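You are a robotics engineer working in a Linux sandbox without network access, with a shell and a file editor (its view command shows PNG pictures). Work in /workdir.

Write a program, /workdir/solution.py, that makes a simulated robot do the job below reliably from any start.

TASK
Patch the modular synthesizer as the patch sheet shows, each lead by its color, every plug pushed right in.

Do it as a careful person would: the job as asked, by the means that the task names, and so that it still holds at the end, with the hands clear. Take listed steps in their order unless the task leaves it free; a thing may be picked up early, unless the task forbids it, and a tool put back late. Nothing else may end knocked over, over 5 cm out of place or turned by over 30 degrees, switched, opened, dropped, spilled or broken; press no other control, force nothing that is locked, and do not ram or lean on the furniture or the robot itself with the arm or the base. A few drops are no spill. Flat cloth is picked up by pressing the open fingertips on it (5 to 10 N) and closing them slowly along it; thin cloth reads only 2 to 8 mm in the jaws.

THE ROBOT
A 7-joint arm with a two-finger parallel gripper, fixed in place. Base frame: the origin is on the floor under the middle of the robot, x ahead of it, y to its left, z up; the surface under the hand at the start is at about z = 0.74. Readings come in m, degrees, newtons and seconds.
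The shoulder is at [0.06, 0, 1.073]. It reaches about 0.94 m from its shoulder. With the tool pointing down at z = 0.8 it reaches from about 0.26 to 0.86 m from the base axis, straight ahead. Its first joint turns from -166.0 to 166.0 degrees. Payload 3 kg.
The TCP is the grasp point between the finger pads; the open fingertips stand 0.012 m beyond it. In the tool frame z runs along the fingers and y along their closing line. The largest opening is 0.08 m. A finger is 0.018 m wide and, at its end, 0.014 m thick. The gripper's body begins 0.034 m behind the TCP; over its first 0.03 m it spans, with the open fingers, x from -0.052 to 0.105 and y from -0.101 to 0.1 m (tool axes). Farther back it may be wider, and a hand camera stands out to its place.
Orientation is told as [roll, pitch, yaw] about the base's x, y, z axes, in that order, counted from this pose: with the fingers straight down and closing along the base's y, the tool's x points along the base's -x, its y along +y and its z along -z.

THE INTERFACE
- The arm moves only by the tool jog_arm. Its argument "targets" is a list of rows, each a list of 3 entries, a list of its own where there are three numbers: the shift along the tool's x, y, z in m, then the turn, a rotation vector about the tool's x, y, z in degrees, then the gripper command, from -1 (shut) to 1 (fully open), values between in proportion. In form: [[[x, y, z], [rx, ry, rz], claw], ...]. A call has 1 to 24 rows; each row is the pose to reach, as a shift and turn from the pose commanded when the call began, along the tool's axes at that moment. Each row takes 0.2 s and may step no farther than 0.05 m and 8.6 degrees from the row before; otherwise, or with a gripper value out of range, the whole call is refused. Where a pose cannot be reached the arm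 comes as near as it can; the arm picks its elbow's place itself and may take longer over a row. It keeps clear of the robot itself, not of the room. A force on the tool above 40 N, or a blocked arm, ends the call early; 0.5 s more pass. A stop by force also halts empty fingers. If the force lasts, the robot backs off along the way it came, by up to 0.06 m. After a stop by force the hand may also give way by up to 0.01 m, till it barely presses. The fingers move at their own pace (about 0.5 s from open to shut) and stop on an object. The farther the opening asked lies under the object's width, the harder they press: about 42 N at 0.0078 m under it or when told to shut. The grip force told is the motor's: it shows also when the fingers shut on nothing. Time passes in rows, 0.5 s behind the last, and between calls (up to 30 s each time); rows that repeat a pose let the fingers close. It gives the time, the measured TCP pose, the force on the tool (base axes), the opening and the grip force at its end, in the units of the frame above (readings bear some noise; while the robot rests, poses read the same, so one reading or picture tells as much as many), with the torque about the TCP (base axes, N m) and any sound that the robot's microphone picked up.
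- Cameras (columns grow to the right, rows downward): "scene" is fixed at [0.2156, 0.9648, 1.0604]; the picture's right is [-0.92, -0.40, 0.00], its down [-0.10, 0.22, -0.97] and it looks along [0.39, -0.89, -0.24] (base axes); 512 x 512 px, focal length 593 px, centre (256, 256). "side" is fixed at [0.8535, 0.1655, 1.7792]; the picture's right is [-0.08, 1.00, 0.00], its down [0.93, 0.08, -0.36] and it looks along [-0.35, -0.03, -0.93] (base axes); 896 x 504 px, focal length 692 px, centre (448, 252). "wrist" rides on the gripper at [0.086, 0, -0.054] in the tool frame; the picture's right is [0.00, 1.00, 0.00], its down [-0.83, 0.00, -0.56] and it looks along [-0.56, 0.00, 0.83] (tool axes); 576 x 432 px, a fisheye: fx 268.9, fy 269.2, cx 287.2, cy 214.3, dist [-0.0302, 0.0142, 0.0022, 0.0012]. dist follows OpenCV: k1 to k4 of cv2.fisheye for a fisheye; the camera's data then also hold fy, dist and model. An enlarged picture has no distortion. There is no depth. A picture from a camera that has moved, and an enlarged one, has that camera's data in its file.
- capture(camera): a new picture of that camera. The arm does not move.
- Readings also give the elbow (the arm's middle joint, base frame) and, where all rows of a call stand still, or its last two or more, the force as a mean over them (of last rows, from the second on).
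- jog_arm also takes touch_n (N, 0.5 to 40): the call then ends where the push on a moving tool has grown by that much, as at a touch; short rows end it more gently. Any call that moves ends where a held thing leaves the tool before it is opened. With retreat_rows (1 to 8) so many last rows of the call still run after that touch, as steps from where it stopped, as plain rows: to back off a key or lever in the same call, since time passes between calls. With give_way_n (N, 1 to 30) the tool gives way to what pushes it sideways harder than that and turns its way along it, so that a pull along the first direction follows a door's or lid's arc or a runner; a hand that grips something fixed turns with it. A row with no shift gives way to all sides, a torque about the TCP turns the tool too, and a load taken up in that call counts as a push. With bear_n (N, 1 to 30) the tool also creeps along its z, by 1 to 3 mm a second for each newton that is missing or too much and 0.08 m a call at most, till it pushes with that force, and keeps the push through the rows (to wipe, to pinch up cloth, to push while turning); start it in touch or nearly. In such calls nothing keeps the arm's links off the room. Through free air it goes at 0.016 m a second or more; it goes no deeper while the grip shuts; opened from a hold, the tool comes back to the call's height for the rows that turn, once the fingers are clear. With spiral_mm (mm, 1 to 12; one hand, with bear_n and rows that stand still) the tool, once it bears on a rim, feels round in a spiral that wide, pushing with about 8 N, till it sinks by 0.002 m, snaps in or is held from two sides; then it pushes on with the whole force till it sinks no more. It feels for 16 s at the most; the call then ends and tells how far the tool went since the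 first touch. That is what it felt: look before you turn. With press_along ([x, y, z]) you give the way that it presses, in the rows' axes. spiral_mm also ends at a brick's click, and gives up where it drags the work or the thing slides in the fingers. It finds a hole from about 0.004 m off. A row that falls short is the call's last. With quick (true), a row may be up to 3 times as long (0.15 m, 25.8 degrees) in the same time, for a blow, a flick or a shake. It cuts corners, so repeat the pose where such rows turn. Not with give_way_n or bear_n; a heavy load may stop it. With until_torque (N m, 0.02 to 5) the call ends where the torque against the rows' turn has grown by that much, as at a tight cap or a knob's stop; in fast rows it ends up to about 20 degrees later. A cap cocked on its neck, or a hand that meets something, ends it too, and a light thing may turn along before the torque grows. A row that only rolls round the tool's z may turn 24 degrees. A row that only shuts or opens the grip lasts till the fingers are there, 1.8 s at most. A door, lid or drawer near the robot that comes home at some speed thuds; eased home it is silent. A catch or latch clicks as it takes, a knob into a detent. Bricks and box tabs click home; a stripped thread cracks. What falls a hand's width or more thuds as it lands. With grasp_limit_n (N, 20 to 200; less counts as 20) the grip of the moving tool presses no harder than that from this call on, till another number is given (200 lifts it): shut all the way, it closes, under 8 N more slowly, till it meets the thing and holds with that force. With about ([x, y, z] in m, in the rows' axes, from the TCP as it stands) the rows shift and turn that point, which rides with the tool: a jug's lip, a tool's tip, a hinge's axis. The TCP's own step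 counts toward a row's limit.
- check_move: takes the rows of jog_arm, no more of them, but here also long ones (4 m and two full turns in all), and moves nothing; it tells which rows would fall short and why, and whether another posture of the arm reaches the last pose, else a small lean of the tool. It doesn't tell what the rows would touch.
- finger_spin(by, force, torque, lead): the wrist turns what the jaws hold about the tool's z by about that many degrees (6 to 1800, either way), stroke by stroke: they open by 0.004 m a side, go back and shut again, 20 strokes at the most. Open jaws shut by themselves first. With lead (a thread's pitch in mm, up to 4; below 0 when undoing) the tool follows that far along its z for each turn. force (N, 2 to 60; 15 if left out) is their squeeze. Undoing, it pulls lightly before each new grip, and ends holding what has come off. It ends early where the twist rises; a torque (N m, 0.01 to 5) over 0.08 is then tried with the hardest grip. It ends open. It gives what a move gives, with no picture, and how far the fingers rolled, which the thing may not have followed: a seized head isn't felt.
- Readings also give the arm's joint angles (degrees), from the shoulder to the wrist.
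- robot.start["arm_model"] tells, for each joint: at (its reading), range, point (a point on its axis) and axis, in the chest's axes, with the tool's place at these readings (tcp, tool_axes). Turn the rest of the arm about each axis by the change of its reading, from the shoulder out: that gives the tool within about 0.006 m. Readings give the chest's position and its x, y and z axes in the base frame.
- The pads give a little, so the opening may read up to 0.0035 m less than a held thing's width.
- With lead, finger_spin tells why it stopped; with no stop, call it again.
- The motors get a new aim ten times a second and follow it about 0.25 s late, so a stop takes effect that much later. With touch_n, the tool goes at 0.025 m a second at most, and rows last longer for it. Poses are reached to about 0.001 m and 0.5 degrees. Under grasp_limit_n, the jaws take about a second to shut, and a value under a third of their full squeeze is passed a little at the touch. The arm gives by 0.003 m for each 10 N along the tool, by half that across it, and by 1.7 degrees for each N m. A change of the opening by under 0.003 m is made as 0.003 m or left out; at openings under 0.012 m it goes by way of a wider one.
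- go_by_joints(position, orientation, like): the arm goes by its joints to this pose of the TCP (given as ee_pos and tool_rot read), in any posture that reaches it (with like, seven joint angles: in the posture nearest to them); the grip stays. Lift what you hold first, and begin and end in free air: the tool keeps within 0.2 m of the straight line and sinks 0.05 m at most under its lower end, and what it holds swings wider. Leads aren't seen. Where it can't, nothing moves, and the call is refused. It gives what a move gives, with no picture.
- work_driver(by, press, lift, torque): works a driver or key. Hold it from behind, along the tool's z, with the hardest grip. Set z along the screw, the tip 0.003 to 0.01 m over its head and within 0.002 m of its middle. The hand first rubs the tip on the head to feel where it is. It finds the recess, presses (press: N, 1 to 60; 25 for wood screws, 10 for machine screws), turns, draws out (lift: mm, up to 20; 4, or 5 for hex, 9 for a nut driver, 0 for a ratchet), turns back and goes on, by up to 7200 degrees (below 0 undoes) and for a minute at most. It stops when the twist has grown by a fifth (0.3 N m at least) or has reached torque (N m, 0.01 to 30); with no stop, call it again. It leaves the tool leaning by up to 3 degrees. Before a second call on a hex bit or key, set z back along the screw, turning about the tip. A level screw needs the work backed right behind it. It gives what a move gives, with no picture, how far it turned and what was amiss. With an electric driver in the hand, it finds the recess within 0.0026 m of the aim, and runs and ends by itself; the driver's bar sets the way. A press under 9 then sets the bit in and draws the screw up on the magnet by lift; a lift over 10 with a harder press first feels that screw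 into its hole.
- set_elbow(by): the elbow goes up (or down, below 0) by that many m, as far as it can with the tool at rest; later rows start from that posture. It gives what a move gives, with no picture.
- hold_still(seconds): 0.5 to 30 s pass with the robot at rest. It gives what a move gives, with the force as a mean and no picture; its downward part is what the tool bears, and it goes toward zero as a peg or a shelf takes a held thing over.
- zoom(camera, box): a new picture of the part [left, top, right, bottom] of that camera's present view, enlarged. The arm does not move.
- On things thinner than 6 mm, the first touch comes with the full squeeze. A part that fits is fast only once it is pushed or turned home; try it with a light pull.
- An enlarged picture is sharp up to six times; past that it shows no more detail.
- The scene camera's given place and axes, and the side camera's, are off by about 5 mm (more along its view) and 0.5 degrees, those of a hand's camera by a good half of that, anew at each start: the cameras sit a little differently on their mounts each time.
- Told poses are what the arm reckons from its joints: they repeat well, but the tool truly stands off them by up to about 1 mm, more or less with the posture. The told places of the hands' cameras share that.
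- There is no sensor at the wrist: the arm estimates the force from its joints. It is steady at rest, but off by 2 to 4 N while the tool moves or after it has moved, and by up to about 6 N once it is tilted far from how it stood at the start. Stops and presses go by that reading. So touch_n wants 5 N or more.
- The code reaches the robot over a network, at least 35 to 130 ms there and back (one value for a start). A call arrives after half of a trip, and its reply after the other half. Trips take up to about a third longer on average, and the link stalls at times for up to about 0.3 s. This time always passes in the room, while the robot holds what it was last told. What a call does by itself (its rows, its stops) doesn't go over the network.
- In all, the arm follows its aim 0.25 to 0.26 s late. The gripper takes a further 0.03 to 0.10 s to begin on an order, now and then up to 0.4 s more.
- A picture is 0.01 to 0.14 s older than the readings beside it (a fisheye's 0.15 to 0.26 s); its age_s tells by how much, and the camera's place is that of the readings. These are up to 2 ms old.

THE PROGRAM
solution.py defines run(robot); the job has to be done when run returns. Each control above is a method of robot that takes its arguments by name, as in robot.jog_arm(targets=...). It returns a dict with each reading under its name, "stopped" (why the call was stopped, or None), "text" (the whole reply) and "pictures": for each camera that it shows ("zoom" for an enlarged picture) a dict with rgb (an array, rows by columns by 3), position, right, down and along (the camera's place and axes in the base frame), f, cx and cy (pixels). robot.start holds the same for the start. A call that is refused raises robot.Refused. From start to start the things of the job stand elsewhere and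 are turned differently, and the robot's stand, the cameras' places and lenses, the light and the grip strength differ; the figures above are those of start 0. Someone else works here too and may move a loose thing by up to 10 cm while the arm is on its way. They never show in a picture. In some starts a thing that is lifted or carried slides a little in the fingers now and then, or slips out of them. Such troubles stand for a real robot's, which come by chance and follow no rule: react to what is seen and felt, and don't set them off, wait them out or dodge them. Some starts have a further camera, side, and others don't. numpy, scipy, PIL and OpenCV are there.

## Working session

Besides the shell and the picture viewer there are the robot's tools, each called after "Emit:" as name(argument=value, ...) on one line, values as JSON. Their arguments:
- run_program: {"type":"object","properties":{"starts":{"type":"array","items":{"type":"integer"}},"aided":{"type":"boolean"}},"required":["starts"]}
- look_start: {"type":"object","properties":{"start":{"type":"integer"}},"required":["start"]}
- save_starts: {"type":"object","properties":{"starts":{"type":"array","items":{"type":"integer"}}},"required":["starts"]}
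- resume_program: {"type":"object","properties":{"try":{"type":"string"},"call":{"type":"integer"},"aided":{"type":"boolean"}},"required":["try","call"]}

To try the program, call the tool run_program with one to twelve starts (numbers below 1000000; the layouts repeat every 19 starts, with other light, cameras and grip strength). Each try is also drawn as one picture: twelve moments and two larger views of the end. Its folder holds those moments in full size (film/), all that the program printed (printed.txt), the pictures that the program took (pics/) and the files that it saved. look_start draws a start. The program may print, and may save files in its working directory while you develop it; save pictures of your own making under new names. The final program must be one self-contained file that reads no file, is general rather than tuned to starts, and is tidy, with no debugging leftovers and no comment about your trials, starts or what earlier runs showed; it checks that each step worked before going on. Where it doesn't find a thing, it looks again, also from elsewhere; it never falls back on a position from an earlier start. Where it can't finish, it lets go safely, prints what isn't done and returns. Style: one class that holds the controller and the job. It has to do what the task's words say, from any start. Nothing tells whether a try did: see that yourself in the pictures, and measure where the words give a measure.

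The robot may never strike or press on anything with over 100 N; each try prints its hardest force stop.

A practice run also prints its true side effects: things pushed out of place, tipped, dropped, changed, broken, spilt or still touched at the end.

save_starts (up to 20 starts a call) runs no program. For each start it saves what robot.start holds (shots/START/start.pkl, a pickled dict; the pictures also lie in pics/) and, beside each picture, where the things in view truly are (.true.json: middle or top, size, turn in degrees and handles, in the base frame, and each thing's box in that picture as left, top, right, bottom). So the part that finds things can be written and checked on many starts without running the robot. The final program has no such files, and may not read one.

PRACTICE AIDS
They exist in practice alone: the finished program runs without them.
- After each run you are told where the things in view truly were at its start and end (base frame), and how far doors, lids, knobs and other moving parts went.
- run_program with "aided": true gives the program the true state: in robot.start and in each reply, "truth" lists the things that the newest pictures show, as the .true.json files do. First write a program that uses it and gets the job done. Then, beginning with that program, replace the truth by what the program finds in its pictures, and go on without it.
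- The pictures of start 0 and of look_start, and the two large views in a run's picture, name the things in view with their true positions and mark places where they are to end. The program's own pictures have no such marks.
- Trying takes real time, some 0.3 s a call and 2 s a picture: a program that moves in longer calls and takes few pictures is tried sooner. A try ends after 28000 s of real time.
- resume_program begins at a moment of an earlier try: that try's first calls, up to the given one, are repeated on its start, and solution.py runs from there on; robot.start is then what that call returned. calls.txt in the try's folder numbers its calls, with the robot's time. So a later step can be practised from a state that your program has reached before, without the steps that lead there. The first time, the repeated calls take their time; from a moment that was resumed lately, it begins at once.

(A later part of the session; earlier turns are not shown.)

```bash
cd /workdir; cat src/p2_cam.py src/p3_synth.py
```

```text
    # ------------------------------------------------------------------ pictures

    def camera_frame(self, picture, errors=None):
        """The wrist camera's place and axes for a picture, corrected for the errors of its mount and the joints."""
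        errors = self.errors if errors is None else errors
        axes = np.array([picture["right"], picture["down"], picture["along"]]).T
        place, axes = picture["position"] + axes @ errors[:3], axes @ Rotation.from_rotvec(errors[3:6]).as_matrix()
        return self.corrected(place, axes, errors[6:] @ picture["screws"])

    def project(self, picture, points, errors=None):
        place, axes = self.camera_frame(picture, errors)
        x, y, z = np.moveaxis((points - place) @ axes, -1, 0)
        if picture.get("model") == "fisheye":
            radius = np.maximum(np.hypot(x, y), 1e-9)
            angle = np.minimum(np.arctan2(radius, z), 1.6)
            scale = angle * np.polyval([*picture["dist"][::-1], 1], angle ** 2) / radius
        else:
            scale = 1 / np.maximum(z, 1e-3)
        return np.stack([picture["cx"] + picture["f"] * x * scale,
                         picture["cy"] + picture.get("fy", picture["f"]) * y * scale], -1)

    def in_view(self, picture, points, border=0):
        """Which points lie inside a picture and short of the gripper's body."""
        place, axes = self.camera_frame(picture)
        ray = self.unit((points - place) @ axes)
        pixels = self.project(picture, points)
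        size = np.array(picture["rgb"].shape[1::-1])
        return (((pixels >= border) & (pixels < size - 1 - border)).all(-1)
                & (ray[..., 2] > 0.5) & (ray[..., 1] < 0.55 * ray[..., 2]))

    def rectify(self, picture, points):
        """The colours that a picture shows at a grid of points."""
        pixels = self.project(picture, points).astype(np.float32)
        return cv2.remap(picture["rgb"], pixels[..., 0], pixels[..., 1], cv2.INTER_LINEAR,
                         borderMode=cv2.BORDER_REPLICATE)

    @staticmethod
    def brightness(rgb):
        return cv2.cvtColor(rgb, cv2.COLOR_RGB2GRAY).astype(np.float32)

    def tint(self, rgb, colour, least=0.22, slack=0.22):
        """How strongly each pixel has a lead's colour, and which pixels clearly have it; glare shifts a hue."""
        balanced = cv2.GaussianBlur((rgb / self.white).astype(np.float32), (0, 0), 0.8)
        red, green, blue = np.moveaxis(balanced, -1, 0)
        chroma = (red - (green + blue) / 2 + 0.866j * (green - blue)) * np.exp(-1j * np.radians(self.HUES[colour]))
        slack = np.where(rgb.max(-1) > 245, 0.37, slack)
        clear = (np.abs(np.angle(chroma)) < slack) & (chroma.real > least * balanced.max(-1) + 4)
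        return chroma.real.astype(np.float32), clear

    def colour_mask(self, rgb, colour, blur=4, least=0.22):
        """The pixels of that colour, cut off where it has faded to half, without the glow round them."""
        strength, clear = self.tint(rgb, colour, least)
        clear &= strength > 0.22 * ndimage.maximum_filter(strength * clear, 30 * blur + 1)
        nearby = ndimage.maximum_filter(strength * clear, 2 * blur + 1)
        mask = ndimage.binary_dilation(clear) & (strength > 0.5 * nearby)
        return mask | ndimage.binary_erosion(clear, iterations=blur)

    def settle(self):
        self.state = self.robot.hold_still(seconds=0.6)

    def capture(self):
        return dict(self.robot.capture(camera="wrist")["pictures"]["wrist"], screws=self.screws(self.joints))

    def zoom(self, points):
        """An enlarged wrist picture of those points."""
        position, axes = self.pose
        told = self.robot.start
        start = Rotation.from_euler("xyz", told["tool_rot"], degrees=True).as_matrix() @ self.TOOL_DOWN
        pixels = self.project(self.lens, (points - position) @ axes @ start.T + told["ee_pos"])
        size = np.array(self.lens["rgb"].shape[1::-1])
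        half = np.clip(np.ptp(pixels, axis=0).max() / 2, 48, 200)
        middle = np.clip((pixels.min(0) + pixels.max(0)) / 2, half, size - half)
        box = np.r_[middle - half, middle + half].round().astype(int)
        picture = self.robot.zoom(camera="wrist", box=box.tolist())["pictures"]["zoom"]
        return dict(picture, screws=self.screws(self.joints))

    def look_at(self, target, distance, heading, pitch):
        """Aims the wrist camera at a point, as nearly from that side as the arm can."""
        for turn, lean, farther in ((0, 0, 0), (0, -0.25, 0), (0, 0.25, 0), (0.4, 0, 0), (-0.4, 0, 0),
                                    (0, -0.25, 0.08), (0, 0.25, 0.08), (0, -0.5, 0.08), (0, 0.5, 0.08)):
            axes = self.attitude(heading + turn, pitch + lean)
            camera = np.array([0.086, 0, -0.054]) + (distance + farther) * np.array([-0.56, 0, 0.83])
            pose = (target - axes @ camera, axes)
            course, room = self.plan([pose]) if self.hand_clearance(*pose, self.LOOP) > 0.04 else (None, 0)
            if room > 0.08:
                with contextlib.suppress(self.Trouble):
                    self.travel(pose, course[0])
                    return self.settle()
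        raise self.Trouble("no place to look from")

    # ------------------------------------------------------------------ the synthesizer

    def stripes(self, u, v):
        """The panel's pattern of light and dark modules, and where it holds."""
        light = ((np.abs(u) < 0.064) & (np.abs(v) < 0.19) & (np.round(v / self.MODULE_WIDTH) % 2 == 0)
                 & (np.hypot(u - 0.037, v % (self.MODULE_WIDTH / 2) - 0.019) > 0.011))
        return light.astype(np.float32), (np.abs(u) < 0.07) & (np.abs(v) < 0.204)

    def guess_case(self, picture):
        """The panel frame that best fits the pattern of modules in a wide picture."""
        cell = 0.007
        x, y = np.meshgrid(np.arange(-0.6, 1.2, cell), np.arange(-1.1, 1.1, cell), indexing="ij")
        points = np.stack([x, y, np.full_like(x, self.TABLE_Z + self.CASE_HEIGHT)], -1)
        seen = self.in_view(picture, points)
        shade = np.log(self.brightness(self.rectify(picture, points)) + 8)
        shade = cv2.GaussianBlur(np.where(seen, shade - np.median(shade[seen]), 0).astype(np.float32), (0, 0), 0.7)
        dx, dy = np.mgrid[-31:32, -31:32] * cell
        bearing, radius = np.arctan2(y, x), np.hypot(x, y)
        best = (-1, None)
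        for heading in np.radians(np.arange(-180, 180, 5)):
            c, s = np.cos(heading), np.sin(heading)
            light, inside = self.stripes(dx * c + dy * s, dy * c - dx * s)
            pattern = np.where(inside, light - light[inside].mean(), 0).astype(np.float32)
            window, count = inside.astype(np.float32), inside.sum()
            spread = cv2.filter2D(shade * shade, -1, window) - cv2.filter2D(shade, -1, window) ** 2 / count
            score = cv2.filter2D(shade, -1, pattern / np.linalg.norm(pattern)) / np.sqrt(spread + 0.05 * count)
            score *= (np.cos(bearing - heading) > 0.1) & (radius > 0.3) & (radius < 1.0)
            at = np.unravel_index(score.argmax(), score.shape)
            if score[at] > best[0]:
                best = (score[at], np.r_[points[at], heading])
        return best

    def sight_jacks(self, picture, reach, among=None, least=0.72):
        """The free jacks that a picture shows near their expected places, with their (u, v) in it."""
        cell, half = 0.0003, 24
        radius = np.hypot(*np.mgrid[-half:half + 1, -half:half + 1]) * cell
        span = half + int(reach / cell)
        du, dv = np.mgrid[-span:span + 1, -span:span + 1] * cell
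        found = {}
        for name in among or [name for name in self.JACKS if name not in self.seated]:
            u, v = self.JACKS[name]
            if not self.in_view(picture, self.from_panel(u, v), 20):
                continue
            ground = 135 if round(v / self.MODULE_WIDTH) % 2 == 0 else 30
            pattern = np.select([radius < 0.0024, radius < 0.0053], [25, 85], ground).astype(np.float32)
            patch = self.brightness(self.rectify(picture, self.from_panel(u + du, v + dv)))
            score = cv2.matchTemplate(patch, cv2.GaussianBlur(pattern, (0, 0), 1.5), cv2.TM_CCOEFF_NORMED)
            i, j = np.unravel_index(score.argmax(), score.shape)
            if score[i, j] > least and 0 < min(i, j) and max(i, j) < len(score) - 1:
                peaks = [(a - c) / (2 * (a - 2 * b + c)) for a, b, c in (score[i - 1:i + 2, j], score[i, j - 1:j + 2])]
                found[name] = (u, v) + (np.array([i, j]) + peaks + half - span) * cell
        return found

    def fit_panel(self, views):
        """Fits the panel frame, and the robot's errors until they are known, to sighted jacks; tells how many agree."""
        views = [(picture, np.array([self.JACKS[name] for name in found]),
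                  self.project(picture, self.from_panel(*np.transpose(list(found.values())))))
                 for picture, found in views if found]
        if sum(len(spots) for _, spots, _ in views) < 3:
            return 0
        first = np.r_[self.case, self.errors * self.calibrated]
        spread = np.array([0.05, 0.05, 0.0, 0.2] + [0.004] * 6 + [0.0007] * 7)
        free = 4 if self.calibrated else len(spread)

        def unpack(change):
            return np.split(first + np.r_[change, np.zeros(len(spread) - free)] * spread, [4])

        def misses(change):
            case, errors = unpack(change)
            gaps = []
            for picture, spots, pixels in views:
                jacks = self.from_panel(*spots.T, case=case)
                size = np.linalg.norm(jacks - picture["position"], axis=1, keepdims=True) / picture["f"]
                gaps.append((self.project(picture, jacks, errors) - pixels) * size)
            return np.concatenate(gaps)

        change = np.zeros(free)
        for scale in (30, 10, 2):
            change = least_squares(lambda c: np.r_[misses(c).ravel() / 0.0003, c], change,
                                   loss="cauchy", f_scale=scale).x
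        agree = int((np.linalg.norm(misses(change), axis=1) < 0.002).sum())
        if agree >= 3:
            self.case, self.errors = unpack(change)
        return agree

    def modules_agree(self, picture):
        """Whether the modules lie where they should; the jacks alone would also fit a shift by one of them."""
        u, v = np.mgrid[-0.06:0.061:0.003, -0.186:0.187:0.003]
        shade = np.log(self.brightness(self.rectify(picture, self.from_panel(u, v))) + 8)
        return np.corrcoef(shade.ravel(), self.stripes(u, v)[0].ravel())[0, 1] > 0.62

    def confirm_case(self, picture):
        """Refines the panel frame on the jacks in a picture; tells whether enough of them agree."""
        before = self.case
        for reach in (0.016, 0.004):
            agree = self.fit_panel([(picture, self.sight_jacks(picture, reach))])
        free = [spot for name, spot in self.JACKS.items() if name not in self.seated]
        in_view = self.in_view(picture, self.from_panel(*np.transpose(free)), 20).sum()
        if agree < max(3, 0.4 * in_view) or not self.modules_agree(picture):
            self.case = before
            return False
        return True

    def find_case(self):
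        """Finds the synthesizer, looking round the table until its jacks confirm it."""
        bearing = np.arctan2(*self.pose[0][1::-1])
        for turn in (None, 0.0, -0.6, 0.6, -1.2, 1.2):
            if turn is not None:
                self.case = None
                self.look_at(0.62 * self.level(bearing + turn) + self.TABLE_Z * self.UP, 0.55, bearing + turn, 0)
            picture = self.capture()
            score, guess = self.guess_case(picture)
            if score < 0.35:
                continue
            self.case = guess
            self.look_at(self.from_panel(0, 0), 0.33, guess[3], 0.1)
            picture = self.capture()
            self.case = self.guess_case(picture)[1]
            if self.confirm_case(picture):
                return
        raise self.Trouble("the synthesizer was not found")

    def check_case(self):
        """Makes sure that the synthesizer stands where it did, or finds it again."""
        self.set_opening(0.08)
        self.look_at(self.from_panel(0, 0), 0.3, self.case[3], 0.15)
        picture = self.capture()
        errors = [np.linalg.norm(spot - self.JACKS[name]) for name, spot in self.sight_jacks(picture, 0.004).items()]
        stands = sum(error < 0.0015 for error in errors) >= max(2, 0.6 * len(errors)) and self.modules_agree(picture)
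        if not stands and not self.confirm_case(picture):
            self.find_case()

    def calibrate(self):
        """Measures the robot's errors and the panel frame from several sides."""
        self.calibrated = False
        close, wide = [], []
        for v, distance, turn, pitch in ((0.0, 0.30, 0.0, 0.3), (0.08, 0.22, 0.7, 0.2),
                                         (-0.08, 0.22, -0.7, 0.2), (0.0, 0.3, 0.0, -0.25)):
            self.look_at(self.from_panel(-0.03, v), distance, self.case[3] + turn, pitch)
            wide.append(self.capture())
            close += [self.zoom(self.from_panel(-0.02, side + np.array([-0.1, 0.1]))) for side in (-0.09, 0.09)]
        for reach in (0.013, 0.006):
            views = [(picture, self.sight_jacks(picture, reach)) for picture in close]
            agree = self.fit_panel(views)
        if agree < max(24, 0.85 * sum(len(found) for _, found in views)) or sum(bool(found) for _, found in views) < 7:
            raise self.Trouble("the camera could not be calibrated on the jacks")
        self.calibrated = True
        self.study_table(wide)

    def study_table(self, pictures):
        """Takes the white balance from the table top and finds its front edge."""
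        cell = 0.002
        u, v = np.meshgrid(np.arange(-0.55, -0.085, cell), np.arange(-0.4, 0.4, cell), indexing="ij")
        points = self.from_panel(u, v, -self.CASE_HEIGHT)
        tops = [self.rectify(picture, points) for picture in pictures]
        self.white = np.median(np.array(tops)[:, (u > -0.15) & (np.abs(v) < 0.2)], axis=(0, 1))
        self.white /= self.white.mean()
        steps = []
        for picture, top in zip(pictures, tops):
            step = np.abs(ndimage.gaussian_filter(np.log(self.brightness(top) + 8), (1, 3), order=(1, 0)))
            steps.append(np.where(self.in_view(picture, points, 3), np.minimum(step, 0.02), np.nan))
        steps = np.sort(steps, axis=0)
        step = np.where(np.isnan(steps[1]), 0, steps[0])    # only lines at table height agree between views
        slopes, offsets = np.arange(-0.7, 0.7, 0.01), np.arange(-0.45, -0.14, cell)
        rows = (offsets[:, None, None] + slopes[:, None] * v[0, ::4] - u[0, 0]) / cell
        columns = np.broadcast_to(np.arange(0, v.shape[1], 4), rows.shape)
        score = ndimage.map_coordinates(step, [rows, columns], order=1).mean(-1)
        i, j = np.unravel_index(score.argmax(), score.shape)
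        normal = self.unit(np.array([-1, slopes[j], 0])) @ self.panel_axes()
        self.edge = (normal, normal @ self.from_panel(offsets[i], 0))

    def from_edge(self, points):
        """How far points lie inside the table's front edge."""
        return self.edge[1] - points @ self.edge[0]

    # ------------------------------------------------------------------ the patch sheet

    def sheet_frame(self, u, v, h, turn):
        back, left = self.level(self.case[3] + turn), self.level(self.case[3] + turn + np.pi / 2)
        up = back * np.sin(self.SHEET_LEAN) + self.UP * np.cos(self.SHEET_LEAN)
        return self.from_panel(u, v, h), np.array([up, left, np.cross(up, left)])

    def sheet_view(self, picture, frame, grid):
        """The colours at a grid of panel places (u, v) in the diagram."""
        return self.rectify(picture, frame[0] + self.DIAGRAM_SCALE * np.stack(grid, -1) @ frame[1][:2])

    def find_sheet(self, picture):
        """The frame of the diagram: the one in which it shows the panel's two dark modules."""
        def pattern(u, v):
            dark = (np.abs(u) < 0.064) & (np.abs(np.abs(v) - self.MODULE_WIDTH) < self.MODULE_WIDTH / 2)
            dots = np.min([np.hypot(u - a, v - b) for a, b in self.JACKS.values()], axis=0) < 0.006
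            return cv2.GaussianBlur(np.where(dots, 0.5, 1 - dark).astype(np.float32), (0, 0), 0.7)

        def match(place, grid, model):
            seen = self.brightness(self.sheet_view(picture, self.sheet_frame(*place), grid))
            return cv2.matchTemplate(seen, model, cv2.TM_CCOEFF_NORMED)

        cell, tries = 0.004, []
        model, wide = pattern(*np.mgrid[-19:20, -40:41] * cell), np.mgrid[-25:26, -105:106] * cell
        for u in np.arange(0.15, 0.45, 0.03):
            for turn in np.arange(-0.6, 0.61, 0.15):
                _, score, _, (j, i) = cv2.minMaxLoc(match((u, 0, self.DIAGRAM_HEIGHT, turn), wide, model))
                origin, axes = self.sheet_frame(u, 0, self.DIAGRAM_HEIGHT, turn)
                middle = origin + self.DIAGRAM_SCALE * cell * np.array([i - 6, j - 65]) @ axes[:2]
                tries.append((score, *self.to_panel(middle), turn))
        grid = np.mgrid[-38:36, -92:93] * cell / 2
        model, simplex = pattern(*grid), np.r_[np.zeros((1, 4)), np.diag([0.01, 0.005, 0.005, 0.08])]
        fits = [minimize(lambda place: -float(match(place, grid, model)[0, 0]), first, method="Nelder-Mead",
                         options={"initial_simplex": first + simplex, "xatol": 3e-4})
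                for _, *first in sorted(tries)[-3:]]
        best = min(fits, key=lambda fit: fit.fun)
        return self.sheet_frame(*best.x) if best.fun < -0.7 else None

    def read_diagram(self, picture, frame):
        """For each colour, the jacks that carry a dot of it."""
        du, dv = np.mgrid[-14:15, -14:15] * 0.001
        patch = {}
        for name, (u, v) in self.JACKS.items():
            seen = self.sheet_view(picture, frame, (u + du, v + dv))
            for colour in self.HUES:
                if ndimage.distance_transform_edt(self.tint(seen, colour, slack=0.37)[1])[7:-7, 7:-7].max() > 4.2:
                    patch.setdefault(colour, []).append(name)
        return patch

    def read_sheet(self):
        """The patch as {colour: two jacks}, once two looks at the sheet agree on it."""
        readings = []
        for v, distance, pitch in ((0.03, 0.52, -0.45), (None, 0.42, -0.4), (-0.15, 0.55, -0.4),
                                   (0.2, 0.55, -0.4), (None, 0.5, -0.2), (None, 0.6, -0.3)):
            known = v is None and self.sheet is not None
            middle = self.sheet[0] if known else self.from_panel(0.26, v or 0, self.DIAGRAM_HEIGHT)
            try:
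                self.look_at(middle - 0.04 * self.UP, distance, self.case[3], pitch)
            except self.Trouble:
                continue
            picture = self.zoom(middle + np.outer((-1, 1), self.panel_axes()[1]) * (0.24 if known else 0.36))
            frame = self.find_sheet(picture)
            if frame is None:
                continue
            self.sheet = frame
            patch = self.read_diagram(picture, frame)
            if patch and all(len(jacks) == 2 for jacks in patch.values()):
                if patch in readings:
                    return patch
                readings.append(patch)
        raise self.Trouble("the patch sheet could not be read")
```

```bash
cd /workdir; cat src/p4_plug.py
```

```text
    # ------------------------------------------------------------------ seeing plugs

    def outline(self, front, axis, eye):
        """Points on the outline of a plug's coloured body as it is seen from the eye."""
        sight = eye - front
        toward = self.unit(sight - (sight @ axis) * axis)
        side = np.cross(axis, toward)
        along, radius = self.PROFILE.T[..., None]
        lean = radius / (sight @ toward)
        middle = front + along * axis + radius * lean * toward
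        angle = np.radians([20, 35, 50, 62, 118, 130, 145, 160])[:, None]
        rim = front + 0.005 * (np.cos(angle) * side + np.sin(angle) * toward * np.sign(sight @ axis))
        return np.r_[middle + radius * side, middle - radius * side, rim]

    def outside(self, picture, colour, points):
        """How far points are seen outside the patches of a colour, and the size of a pixel there."""
        if colour not in picture:
            mask = self.colour_mask(picture["rgb"], colour)
            depth = ndimage.distance_transform_edt(~mask) - ndimage.distance_transform_edt(mask)
            picture[colour] = cv2.GaussianBlur((depth - 0.5 * np.sign(depth)).astype(np.float32), (0, 0), 1)
        size = (points - picture["position"]) @ picture["along"] / picture["f"]
        pixels = np.moveaxis(self.project(picture, points), -1, 0)[::-1]
        return ndimage.map_coordinates(picture[colour], pixels, order=1, mode="nearest") * size, size

    def fit_plug(self, pictures, colour, guess, spread, side=None):
        """Fits a plug's pose to its outlines; also tells the share of the outline that agrees.

        spread is how far the guess may be off: along the axis, sideways, in the third direction,
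        and in angle toward these two.
        """
        front, axis = guess
        side = self.unit(np.cross(self.UP, axis) if side is None else side - (side @ axis) * axis)
        frame = np.array([axis, side, np.cross(axis, side)])
        eyes = [self.camera_frame(picture)[0] for picture in pictures]

        def pose(change):
            change = change[:5] * spread
            turned = self.unit(axis + change[3:] @ frame[1:])
            return front + change[:3] @ frame + self.HOLD * (axis - turned), turned

        def misses(change):
            gaps = [self.outside(picture, colour, self.outline(*pose(change), eye))
                    for picture, eye in zip(pictures, eyes)]
            return np.concatenate([gap - 0.5 * change[5] * size for gap, size in gaps])

        def costs(change, scale):
            gaps = misses(change)
            return np.r_[np.sign(gaps) * np.sqrt(np.log1p((gaps / scale) ** 2)) / 0.7, change]

        grain = 0.00005 + 0.7 * max(self.outside(picture, colour, front[None])[1][0] for picture in pictures)
        change = np.zeros(6)
        for scale in (0.002, 0.0007, 1.5 * grain):
            change = least_squares(costs, change, args=(scale,), method="lm", diff_step=1e-4, max_nfev=200).x
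        return pose(change), float(np.mean(np.abs(misses(change)) < min(0.0002 + 2 * grain, 0.0008)))

    def top_view(self, picture, middle, half, cell=0.001):
        """A grid of points at the height of lying plugs, their colours, and which of them are in view."""
        x, y = np.mgrid[-half:half:cell, -half:half:cell]
        points = np.stack([middle[0] + x, middle[1] + y, np.full_like(x, self.TABLE_Z + self.BARREL)], -1)
        return points, self.rectify(picture, points), self.in_view(picture, points, 2)

    def at_height(self, picture, points, z):
        """Where the lines of sight to points pass that height."""
        eye = self.camera_frame(picture)[0]
        return eye + (points - eye) * (eye[2] - z) / (eye[2] - points[..., 2:])

    @staticmethod
    def long_axis(points):
        """The middle of a cloud of points and the direction in which it is longest."""
        return points.mean(0), np.linalg.svd(points - points.mean(0), full_matrices=False)[2][0]

    def seated_plugs(self, colour):
        """Points along the seated plugs of a colour."""
        return [self.from_panel(*self.JACKS[jack], h) for jack, held in self.seated.items() if held == colour
                for h in (0.005, 0.015, 0.025)]

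    def plug_spots(self, picture, colour, middle):
        """The middles of the thick patches of a colour that may be loose plugs."""
        points, rgb, seen = self.top_view(picture, middle, 0.3)
        depth = ndimage.distance_transform_edt(self.colour_mask(rgb, colour, 2) & seen)
        labels, _ = ndimage.label(depth > 3.7)
        spots = []
        for label, window in enumerate(ndimage.find_objects(labels), 1):
            inside = labels[window] == label
            core = points[window][inside]
            if not (15 < len(core) < 1500 and 4.5 < depth[window][inside].max() < 14):
                continue
            centre = core.mean(0)
            u, v, _ = self.to_panel(centre)
            if self.from_edge(centre) > -0.03 and u < 0.22 and abs(v) < 0.65 and not any(
                    np.linalg.norm(self.at_height(picture, centre, plug[2]) - plug) < 0.009
                    for plug in self.seated_plugs(colour)):
                spots.append(centre)
        return spots

    def zoom_plug(self, centre):
        return self.zoom(centre + 0.04 * np.r_[np.eye(3), -np.eye(3)])

    def fit_either_way(self, pictures, colour, centre, axis):
        fits = [self.fit_plug(pictures, colour, (centre - 0.013 * way, way), (0.005, 0.005, 0.005, 0.4, 0.4))
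                for way in (axis, -axis)]
        return max(fits, key=lambda fit: fit[1])

    def halves(self, core):
        """A cloud of points and, if it is too wide for one plug, its halves both ways."""
        offsets = core - core.mean(0)
        offsets = offsets @ np.linalg.svd(offsets, full_matrices=False)[2].T
        if offsets[:, 1].std() < 0.003:
            return [core]
        return [core] + [core[side * offsets[:, k] > 0] for k in (0, 1) for side in (1, -1)]

    def measure_plugs(self, picture, colour, centre):
        """The plugs that a thick patch shows, however they lie, found by looking from two more sides."""
        aim = self.at_height(picture, centre, self.TABLE_Z + 0.025)
        pictures = [picture]
        for turn in (0.7, -0.7):
            self.look_at(aim, 0.24, self.case[3] + turn, 0.05)
            pictures.append(self.zoom(aim + 0.05 * np.r_[np.eye(3), -np.eye(3)]))
        x, y, z = np.mgrid[-0.021:0.021:0.0015, -0.021:0.021:0.0015, 0.002:0.1:0.0015]
        points = self.at_height(picture, centre, self.TABLE_Z + z[..., None]) + np.stack([x, y, 0 * z], -1)
        gaps = np.sort([self.outside(view, colour, points)[0] for view in pictures], axis=0)
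        loose = np.min([np.linalg.norm(points - p, axis=-1) for p in self.seated_plugs(colour)] or [1], 0) > 0.012
        fits = []
        for gap in gaps[-1], gaps[-2]:      # one of the views may be hidden
            labels, count = ndimage.label((gap < -0.0037) & loose)
            for label in range(1, count + 1):
                core = points[labels == label]
                views = [view for view in pictures if self.outside(view, colour, core)[0].mean() < -0.002]
                if len(core) > 20 and len(views) > 1 and np.hypot(x, y)[labels == label].min() < 0.009:
                    fits += [self.fit_either_way(views, colour, *self.long_axis(part)) for part in self.halves(core)]
            fits.sort(key=lambda fit: -fit[1])
            if fits and fits[0][1] > 0.7:
                return [plug for plug, share in fits if share >= min(fits[0][1], 0.85)]
        return []

    def crowded(self, picture, plug):
        """How much of the room for a finger beside a plug other leads take up; below zero if on its right."""
        front, axis = plug
        along, across = np.mgrid[-11:12, -27:28] * 0.001
        side = self.unit(np.cross(self.UP, axis))
        rgb = self.rectify(picture, front + (self.HOLD + along)[..., None] * axis + across[..., None] * side)
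        taken = np.any([self.colour_mask(rgb, colour, 2) for colour in self.HUES], axis=0)
        return max(taken[across > 0.0095].mean(), -taken[across < -0.0095].mean(), key=abs)

    def find_plugs(self, colour, count):
        """One or more loose plugs of a colour, and how crowded each is."""
        views = [(self.from_panel(u, v, -self.CASE_HEIGHT), pitch) for u, v, pitch in (
            (-0.12, 0, 0.2), (-0.05, -0.33, 0.3), (-0.05, 0.33, 0.3), (-0.08, -0.12, -0.1), (-0.08, 0.12, -0.1),
            (0.05, -0.45, 0.3), (0.05, 0.45, 0.3), (0.07, 0, 0.55))]
        if colour in self.last_seen:
            views.insert(0, (self.last_seen[colour] + 0.02 * self.panel_axes()[0], 0.25))
        for place, pitch in views:
            plugs, crowding = [], []
            try:
                self.look_at(place, 0.32, self.case[3], pitch)
                wide = self.capture()
                spots = sorted(self.plug_spots(wide, colour, place), key=lambda spot: np.linalg.norm(spot - place))
                if spots and colour not in self.last_seen:
                    self.last_seen[colour] = spots[0]
                for spot, picture in [(spot, self.zoom_plug(spot)) for spot in spots[:count + 1]]:
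                    for plug in self.measure_plugs(picture, colour, spot) if len(plugs) < count else []:
                        if all(np.linalg.norm(self.middle(plug) - self.middle(p)) > 0.01 for p in plugs):
                            plugs.append(plug)
                            crowding.append(self.crowded(picture, plug))
            except self.Trouble:
                pass
            if plugs:
                self.last_seen[colour] = np.mean([self.middle(plug) for plug in plugs], axis=0)
                self.overview = wide
                return plugs[:count], crowding[:count]
        raise self.Trouble("no loose plug was found")

    def trace_lead(self, colour):
        """A grid of points round a lead in the overview, and which of them each colour covers."""
        points, rgb, seen = self.top_view(self.overview, self.last_seen[colour], 0.25)
        seen &= self.case_distance(points) > 0
        seen &= self.case_distance(self.at_height(self.overview, points, self.case[2])) > 0
        masks = {}
        for each in self.HUES:
            labels, _ = ndimage.label(self.colour_mask(rgb, each, 2, 0.13) & seen, np.ones((3, 3)))
            masks[each] = (labels > 0) & (np.bincount(labels.ravel())[labels] > 60)
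        return points, masks

    def caught_at(self, colour):
        """The points at which a lead goes under the case, and how much of it is there; None if it lies clear."""
        points, masks = self.trace_lead(colour)
        on_table = masks[colour] & (self.from_edge(points) > 0.008)
        outlines, _ = cv2.findContours(on_table.astype(np.uint8), cv2.RETR_LIST, cv2.CHAIN_APPROX_NONE)
        hidden = self.LEAD - sum(cv2.arcLength(cv2.approxPolyDP(line, 2, True), True) for line in outlines) / 2000
        points = points[on_table]
        tops = self.at_height(self.overview, points, self.case[2])
        touching = np.minimum(self.case_distance(points), self.case_distance(tops)) < 0.004
        if touching.any() and (hidden > 0.028 or self.snags[colour]):
            return points[touching], hidden
        return None

    def cable_piece(self, colour):
        """A bit of a lead's cable with room beside it, posed like a plug; or None.

        It lies near the table's edge if the lead hangs over that, and else near a plug.
        """
        points, masks = self.trace_lead(colour)
        inside = self.from_edge(points)
        if (masks[colour] & (inside < -0.002)).sum() > 10:
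            off = 3 * inside
        else:
            from_plug = ndimage.distance_transform_edt(ndimage.distance_transform_edt(masks[colour]) < 4) / 1000
            off = np.where(from_plug > 0.03, 0.7 * np.abs(from_plug - 0.06), 1)
        taken = ndimage.uniform_filter(np.any(list(masks.values()), axis=0).astype(float), 45)
        usable = masks[colour] & (off < 1) & (self.case_distance(points) > 0.03) & (inside > 0.012)
        if not usable.any():
            return None
        best = points[usable][np.argmin((taken + off)[usable])]
        middle, axis = self.long_axis(points[masks[colour] & (np.linalg.norm(points - best, axis=-1) < 0.01)])
        axis = axis if axis @ self.panel_axes()[0] > 0 else -axis
        return self.lying(middle, np.arctan2(axis[1], axis[0]))

    def cable_in_air(self, colour, jack):
        """Bits of the cable between a loose plug and a seated one, from the loose end on.

        Each is posed like a plug, and comes with the least length of cable between it and the seated plug.
        """
        place, seated = self.last_seen[colour], self.from_panel(*self.JACKS[jack], self.TAIL)
        x, y, z = np.mgrid[-0.21:0.21:0.002, -0.21:0.21:0.002, 0.002:0.16:0.002].reshape(3, -1)
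        points = np.c_[place[0] + x, place[1] + y, self.TABLE_Z + z]
        for turn, pitch in ((0.7, 0.3), (0.0, -0.1), (-0.7, 0.3)):
            self.look_at((place + seated) / 2, 0.27, self.case[3] + turn, pitch)
            picture = self.capture()
            points = points[self.in_view(picture, points)]
            points = points[self.outside(picture, colour, points)[0] < 0]
        points = np.r_[[seated], points[::1 + len(points) // 2500]]
        gaps = cdist(points, points)
        hops = gaps * np.maximum(1, gaps / 0.007) ** 2     # long hops are dear, so that the way follows the cable
        _, before = dijkstra(hops, indices=0, return_predecessors=True)
        length, step = np.zeros(len(points)), np.arange(len(points))
        while step.any():
            length += gaps[step, np.maximum(before[step], 0)]
            step = np.maximum(before[step], 0)
        usable = (self.clearance(points) > 0.008) & (np.linalg.norm(points - place, axis=1) > 0.04) & (length > 0.12)
        pieces = []
        for k in np.flatnonzero(usable)[np.argsort(-length[usable])]:
            near = gaps[k] < 0.012
            if near.sum() > 12 and all(np.linalg.norm(self.middle(piece) - points[k]) > 0.015 for piece, _ in pieces):
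                middle, axis = self.long_axis(points[near])
                axis = axis if (points[near] - middle) @ axis @ length[near] < 0 else -axis
                pieces.append(((middle - self.HOLD * axis, axis), length[k]))
        return sorted(pieces, key=lambda piece: abs(piece[0][1][2]) > 0.7)

    def stands_in(self, colour, jack):
        """How far a plug of that colour stands proud of a jack, None if none is seen in it; and the picture."""
        spot = self.from_panel(*self.JACKS[jack])
        picture = self.zoom(spot + np.outer((-0.02, 0.05), self.UP))
        side = np.cross(self.UP, spot - picture["position"])
        (front, _), share = self.fit_plug([picture], colour, (spot, self.UP), (0.004, 0.001, 0.0003, 0.01, 0.005), side)
        proud = front[2] - spot[2]
        return proud if share > 0.5 and proud > -0.003 else None, picture
```

```bash
cd /workdir; cat src/p5_hand.py
```

```text
    # ------------------------------------------------------------------ taking and laying plugs

    def middle(self, plug):
        return plug[0] + self.HOLD * plug[1]

    def tail(self, plug):
        return plug[0] + self.TAIL * plug[1]

    def lying(self, middle, heading, tilt=0.0):
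        """A plug on the table with its tail toward the heading; a tilted one stands on its pin."""
        axis = self.level(heading) * np.cos(tilt) + self.UP * np.sin(tilt)
        height = max(self.BARREL, (self.PIN + self.HOLD) * np.sin(tilt) + 0.002)
        return np.r_[middle[:2], self.TABLE_Z + height] - self.HOLD * axis, axis

    def grasp_pose(self, plug, lean, roll=0.0, flip=False):
        """The tool pose that takes a plug as low on the pads as a table under it would allow."""
        heading = np.arctan2(plug[1][1], plug[1][0])
        turn = (Rotation.from_rotvec(np.arcsin(plug[1][2]) * self.level(heading - np.pi / 2))
                * Rotation.from_rotvec(roll * self.level(heading))).as_matrix()
        heading += np.pi * flip
        height = 0.012 * np.cos(lean) + 0.009 * abs(np.sin(lean)) + 0.018 * min(abs(roll), 0.14) - 0.0048
        offset = height * self.UP + 0.003 * np.sin(lean) * self.level(heading)
        return self.middle(plug) + turn @ offset, turn @ self.attitude(heading, lean)

    def grasps(self, plug):
        """Tool poses that take a plug, the surest first; the last ones close along a wall of the case."""
        for roll, lean, flip in itertools.product((0, 0.14, -0.14, 0.4, -0.4), (0, 0.35, -0.3, 0.7, 1.1), (0, 1)):
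            yield self.grasp_pose(plug, lean, roll, flip)
        for out, quarter, pitch in itertools.product((0.0, 0.005), range(4), (0, 0.35, -0.3, 0.7)):
            heading = self.case[3] + quarter * np.pi / 2
            axes = self.attitude(heading, pitch)
            position = self.middle(plug) - 0.004 * axes[:, 2] + out * np.sign(pitch) * self.level(heading)
            position[2] = max(position[2], self.TABLE_Z + 0.0135 + 0.003 * abs(pitch))
            if abs(plug[1] @ axes[:, 1]) < 0.75:
                yield position, axes

    def release_pose(self, plug, grasp, spot):
        """The tool pose that lays a plug on a spot, as flat as the grasp allows."""
        x, _, z = plug[1] @ grasp[1]
        lean = np.arctan2(z * np.sign(x), abs(x))
        allowed = np.clip(lean, -0.31, 0.79)
        return self.above(self.grasp_pose(spot, allowed, flip=x > 0), 0.028 * np.sin(abs(lean - allowed)))

    def above(self, pose, height):
        return pose[0] + height * self.UP, pose[1]

    def is_free(self, poses, margin=0.003):
        return min(self.hand_clearance(*pose) for pose in poses) > margin

    def in_steps(self, poses, step=0.11, turn=0.6):
        """The poses with others between them, near enough for nearly straight moves by joints."""
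        return poses[:1] + [part for pair in zip(poses, poses[1:]) for part in self.between(*pair, step, turn)]

    def look_again(self, colour, plug, spread):
        """The plug's pose as the camera sees it now, or None if it is not near there."""
        picture = self.zoom(plug[0] + np.outer((-0.022, 0.048), plug[1]))
        seen, share = self.fit_plug([picture], colour, plug, spread)
        if share < 0.6 or np.linalg.norm(self.middle(seen) - self.middle(plug)) > 0.012:
            return None
        if abs(self.middle(seen)[2] - self.TABLE_Z - self.BARREL) < 0.002 and abs(seen[1][2]) < 0.07:
            return self.lying(self.middle(seen), np.arctan2(seen[1][1], seen[1][0]))
        return seen

    def aim(self, colour, plug, grasp, spread):
        """The plug as it is seen now and the grasp moved along with it; None if it is not seen."""
        seen = self.look_again(colour, plug, spread)
        if not seen or seen[1] @ plug[1] < np.cos(0.4):
            return None
        turn = np.arctan2(np.cross(plug[1], seen[1])[2], plug[1][:2] @ seen[1][:2])
        turn = Rotation.from_rotvec(turn * self.UP).as_matrix()
        return seen, (self.middle(seen) + turn @ (grasp[0] - self.middle(plug)), turn @ grasp[1])

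    def reach_down(self, plug, grasp, anywhere):
        """Lowers the open fingers round a plug, feeling for a free place; tells whether that is its barrel.

        With anywhere, its pin or the cable behind it will do as well.
        """
        places = [(0.0, self.GAP), (0.0, 0.017)]
        if anywhere and abs(plug[1][2]) < 0.2:
            places += [(-0.028, 0.012), (0.03, 0.014)]
        for along, opening in places:
            goal = (grasp[0] + along * plug[1] * (1, 1, 0), grasp[1])
            if along and not self.is_free([goal]):
                continue
            self.opening = opening + 0.025 * abs(plug[1] @ grasp[1][:, 1])
            self.jog(*self.above(goal, 0.025), rest=2)
            self.jog(*goal, step=0.003, rest=2, touch_n=8)
            if np.linalg.norm(self.pose[0] - goal[0]) < 0.005:
                return not along
            self.jog(self.pose[0] + 0.018 * self.UP)
        raise self.Trouble("something was under the fingers")

    def take(self, colour, plug, grasp, joints, anywhere=False):
        """Goes over a plug, looks at it again and grips it; returns the plug as it lay.

        Without a colour it takes a bit of cable, and does not look.
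        """
        self.set_opening(0.05)
        self.travel(self.above(grasp, self.OVER), joints)
        self.settle()
        aimed = colour and self.aim(colour, plug, grasp, (0.004, 0.004, 0.0003, 0.15, 0.01))
        if colour and not aimed and self.case_distance(self.middle(plug)) > 0.06:
            raise self.Trouble("the plug was no longer where it had been")
        plug, grasp = aimed or (plug, grasp)
        by_barrel = self.reach_down(plug, grasp, anywhere) and colour
        if by_barrel:
            plug, grasp = self.aim(colour, plug, grasp, (0.004, 0.002, 0.0003, 0.1, 0.01)) or (plug, grasp)
            if np.linalg.norm(self.pose[0] - grasp[0]) > 0.002:
                self.jog(*grasp, step=0.003, rest=2, touch_n=8)
        self.set_opening(0.0)
        self.trail = [(self.pose, self.joints)]
        if not (0.008 if by_barrel else 0.001) < self.state["opening"] < 0.018:
            raise self.Trouble("the fingers did not get it")
        return plug

    def lay_down(self, pose):
        """Lowers the held plug to a pose, or till it touches, and lets go."""
        self.jog(*self.above(pose, 0.018))
        self.jog(*self.above(pose, 0.001), step=0.003, touch_n=7)
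        self.set_opening(self.GAP)
        self.trail = []
        self.jog(self.pose[0] + self.OVER * self.UP)

    def route(self, start, end):
        """The points of a way over the table that leads round the front corners of the case."""
        gaps = self.case_distance(np.linspace(start, end, 20))
        if gaps[0] < 0 or gaps.min() > min(0.05, gaps[0] - 0.002, gaps[-1] - 0.002):
            return [start, end]
        v = max(self.to_panel(np.array([start, end]))[:, 1], key=abs)
        return [start, np.r_[self.from_panel(-0.13, np.sign(v) * 0.26)[:2], start[2]], end]

    def parking_spots(self, colour, near, *avoid, gap=0.125):
        """Free places for a plug, about that gap or more from the case, the nearest first."""
        points, rgb, seen = self.top_view(self.overview, self.from_panel(-0.1, 0), 0.6, 0.002)
        taken = np.any([self.colour_mask(rgb, each, 1) for each in self.HUES if each != colour], axis=0)
        room = ndimage.distance_transform_edt(~(taken & seen & (self.case_distance(points) > 0.005))) * 0.002
        points, room = points[::3, ::3].reshape(-1, 3), room[::3, ::3].ravel()
        costs = (np.linalg.norm(points - near, axis=1) + 5 * np.maximum(0, 0.04 - room)
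                 + 6 * np.maximum(0, 0.055 - self.from_edge(points))
                 + 5 * np.maximum(0, gap - self.case_distance(points))
                 + sum(5 * np.maximum(0, 0.06 - np.linalg.norm(points - place, axis=1)) for place in avoid)
                 + sum(4 * np.maximum(0, np.linalg.norm(points - p, axis=1) - 0.24) for p in self.seated_plugs(colour))
                 + 2 * np.maximum(0, self.to_panel(points)[:, 0] + 0.06)
                 + 3 * np.maximum(0, np.hypot(*points.T[:2]) - 0.68))
        spots = []
        for point in points[np.argsort(costs)[:1500]]:
            if len(spots) < 5 and self.from_edge(point) > 0.035 and all(
                    np.linalg.norm(point - spot) > 0.04 for spot in spots):
                spots.append(point)
        return spots

    def plan_shift(self, plug, spot, pull=None, high=False):
        """A grasp and a way that take a plug to a spot, or None.

        With a pull, the plug first makes that shift. A high way lifts the cable off the table, and comes
        down tail first.
        """
        for grasp in self.grasps(plug):
            end = self.release_pose(plug, grasp, spot)
            if not self.is_free([grasp, end]):
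                continue
            if high:
                ahead = (end[0] - 0.09 * self.unit(spot[1] * (1, 1, 0)), end[1])
                poses = self.in_steps([self.above(grasp, 0.04), self.above(grasp, 0.14), self.above(ahead, 0.17),
                                       self.above(end, 0.03)])
            else:
                start = [self.above(grasp, 0.04)] if pull is None else self.in_steps(
                    [self.above(grasp, 0.012), (grasp[0] + pull, grasp[1])], 0.04)
                way = self.route(start[-1][0], np.r_[end[0][:2], max(grasp[0][2], end[0][2]) + 0.04])
                poses = start + self.in_steps([(point, grasp[1]) for point in way[:-1]] + [(way[-1], end[1])])[1:]
            if self.is_free(poses):
                course, room = self.plan([self.above(grasp, self.OVER), grasp, *poses, end])
                if room > (0.1 if pull is None else 0.2):
                    return grasp, course[0], poses, course[2:-1], end
        return None

    def shift(self, colour, plug, spots, pull=None, high=False, by_cable=False):
        """Carries a plug to the first of the spots to which there is a way; tells whether there was one."""
        way = next(filter(None, (self.plan_shift(plug, spot, pull, high) for spot in spots)), None)
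        if way:
            grasp, joints, poses, course, end = way
            self.take(None if by_cable else colour, plug, grasp, joints, anywhere=not by_cable)
            self.jog(self.pose[0] + (poses[0][0][2] - self.pose[0][2]) * self.UP)
            self.carry(poses[1:], course[1:], most=12 if pull is not None else 6.5 * by_cable)
            self.lay_down(end)
            self.last_seen[colour] = (self.middle(plug) + 2 * end[0]) / 3
        return bool(way)

    def ready(self, spots, tilt=0.0):
        """Plugs on those spots with their tails toward the back, as they are best taken for pushing in."""
        return [self.lying(spot, self.case[3], tilt) for spot in spots]

    def move_case(self, side, inward, backward=0.0):
        """Lifts a front corner of the case by its cheek and moves it toward the other end, and back or forth."""
        back, left, _ = self.panel_axes()
        shift = backward * back - side * inward * left
        give = 0.007 * self.unit(shift)
        swing = -side * backward / (2 * self.CHEEK) * self.UP
        grasp = (self.from_panel(-0.09, side * self.CHEEK, -0.016), self.attitude(self.case[3]))
        course, _ = self.plan([self.above(grasp, 0.08), grasp, (grasp[0] + shift, grasp[1])])
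        if not course:
            raise self.Trouble("the corner of the case was out of reach")
        self.set_opening(self.GAP)
        self.travel(self.above(grasp, 0.08), course[0])
        self.jog(*grasp, step=0.005, rest=2, touch_n=8)
        self.jog(grasp[0] + 0.02 * back, step=0.001, rest=2, touch_n=5)
        self.set_opening(0.0)
        if not 0.011 < self.state["opening"] < 0.017:
            raise self.Trouble("the fingers did not get the cheek of the case")
        position, axes = self.pose
        steps = [(0, 0.008), (0, 0.016), (0, 0.02), *zip(np.linspace(0, 1, 8)[1:], np.linspace(0.02, 0.023, 7)),
                 (1, 0.023), (1, 0.014), (0.93, 0.008)]
        self.follow([(position + share * (shift + give) + up * self.UP,
                      Rotation.from_rotvec(share * swing).as_matrix() @ axes) for share, up in steps])
        if self.state["wrist_force"][2] < -6:
            self.jog(self.pose[0] - 0.01 * self.UP, step=0.002, touch_n=7)
        self.set_opening(self.GAP)
        self.jog(self.pose[0] - 0.01 * back)
        self.jog(self.pose[0] + 0.1 * self.UP)

    def note_home(self):
        """Notes the case's own place before a step that may move it."""
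        if self.case_home is None:
            self.case_home = self.case - self.case_left

    def way_home(self):
        """The move of a corner that takes the case back toward its own place; None if it stands there."""
        if self.case_home is None:
            return None
        moves = []
        for side in (1, -1):
            corner = (-self.CASE_HALF[0], side * self.CHEEK, 0)
            u, v, _ = self.to_panel(self.from_panel(*corner, case=self.case_home)) - corner
            moves.append((side, *np.clip([-side * v, u], (0, -0.04), 0.06)))
        move = max(moves, key=lambda move: np.hypot(*move[1:]))
        return move if np.hypot(*move[1:]) > 0.018 else None

    def put_case_back(self):
        """Takes the case back to where it stood before a lead was got out from under it, or dragged it."""
        try:
            self.check_case()
            for _ in range(6):
                if self.way_home():
                    self.move_case(*self.way_home())
                    self.check_case()
        finally:
            self.case_left, self.case_home = self.case - self.case_home, None
```

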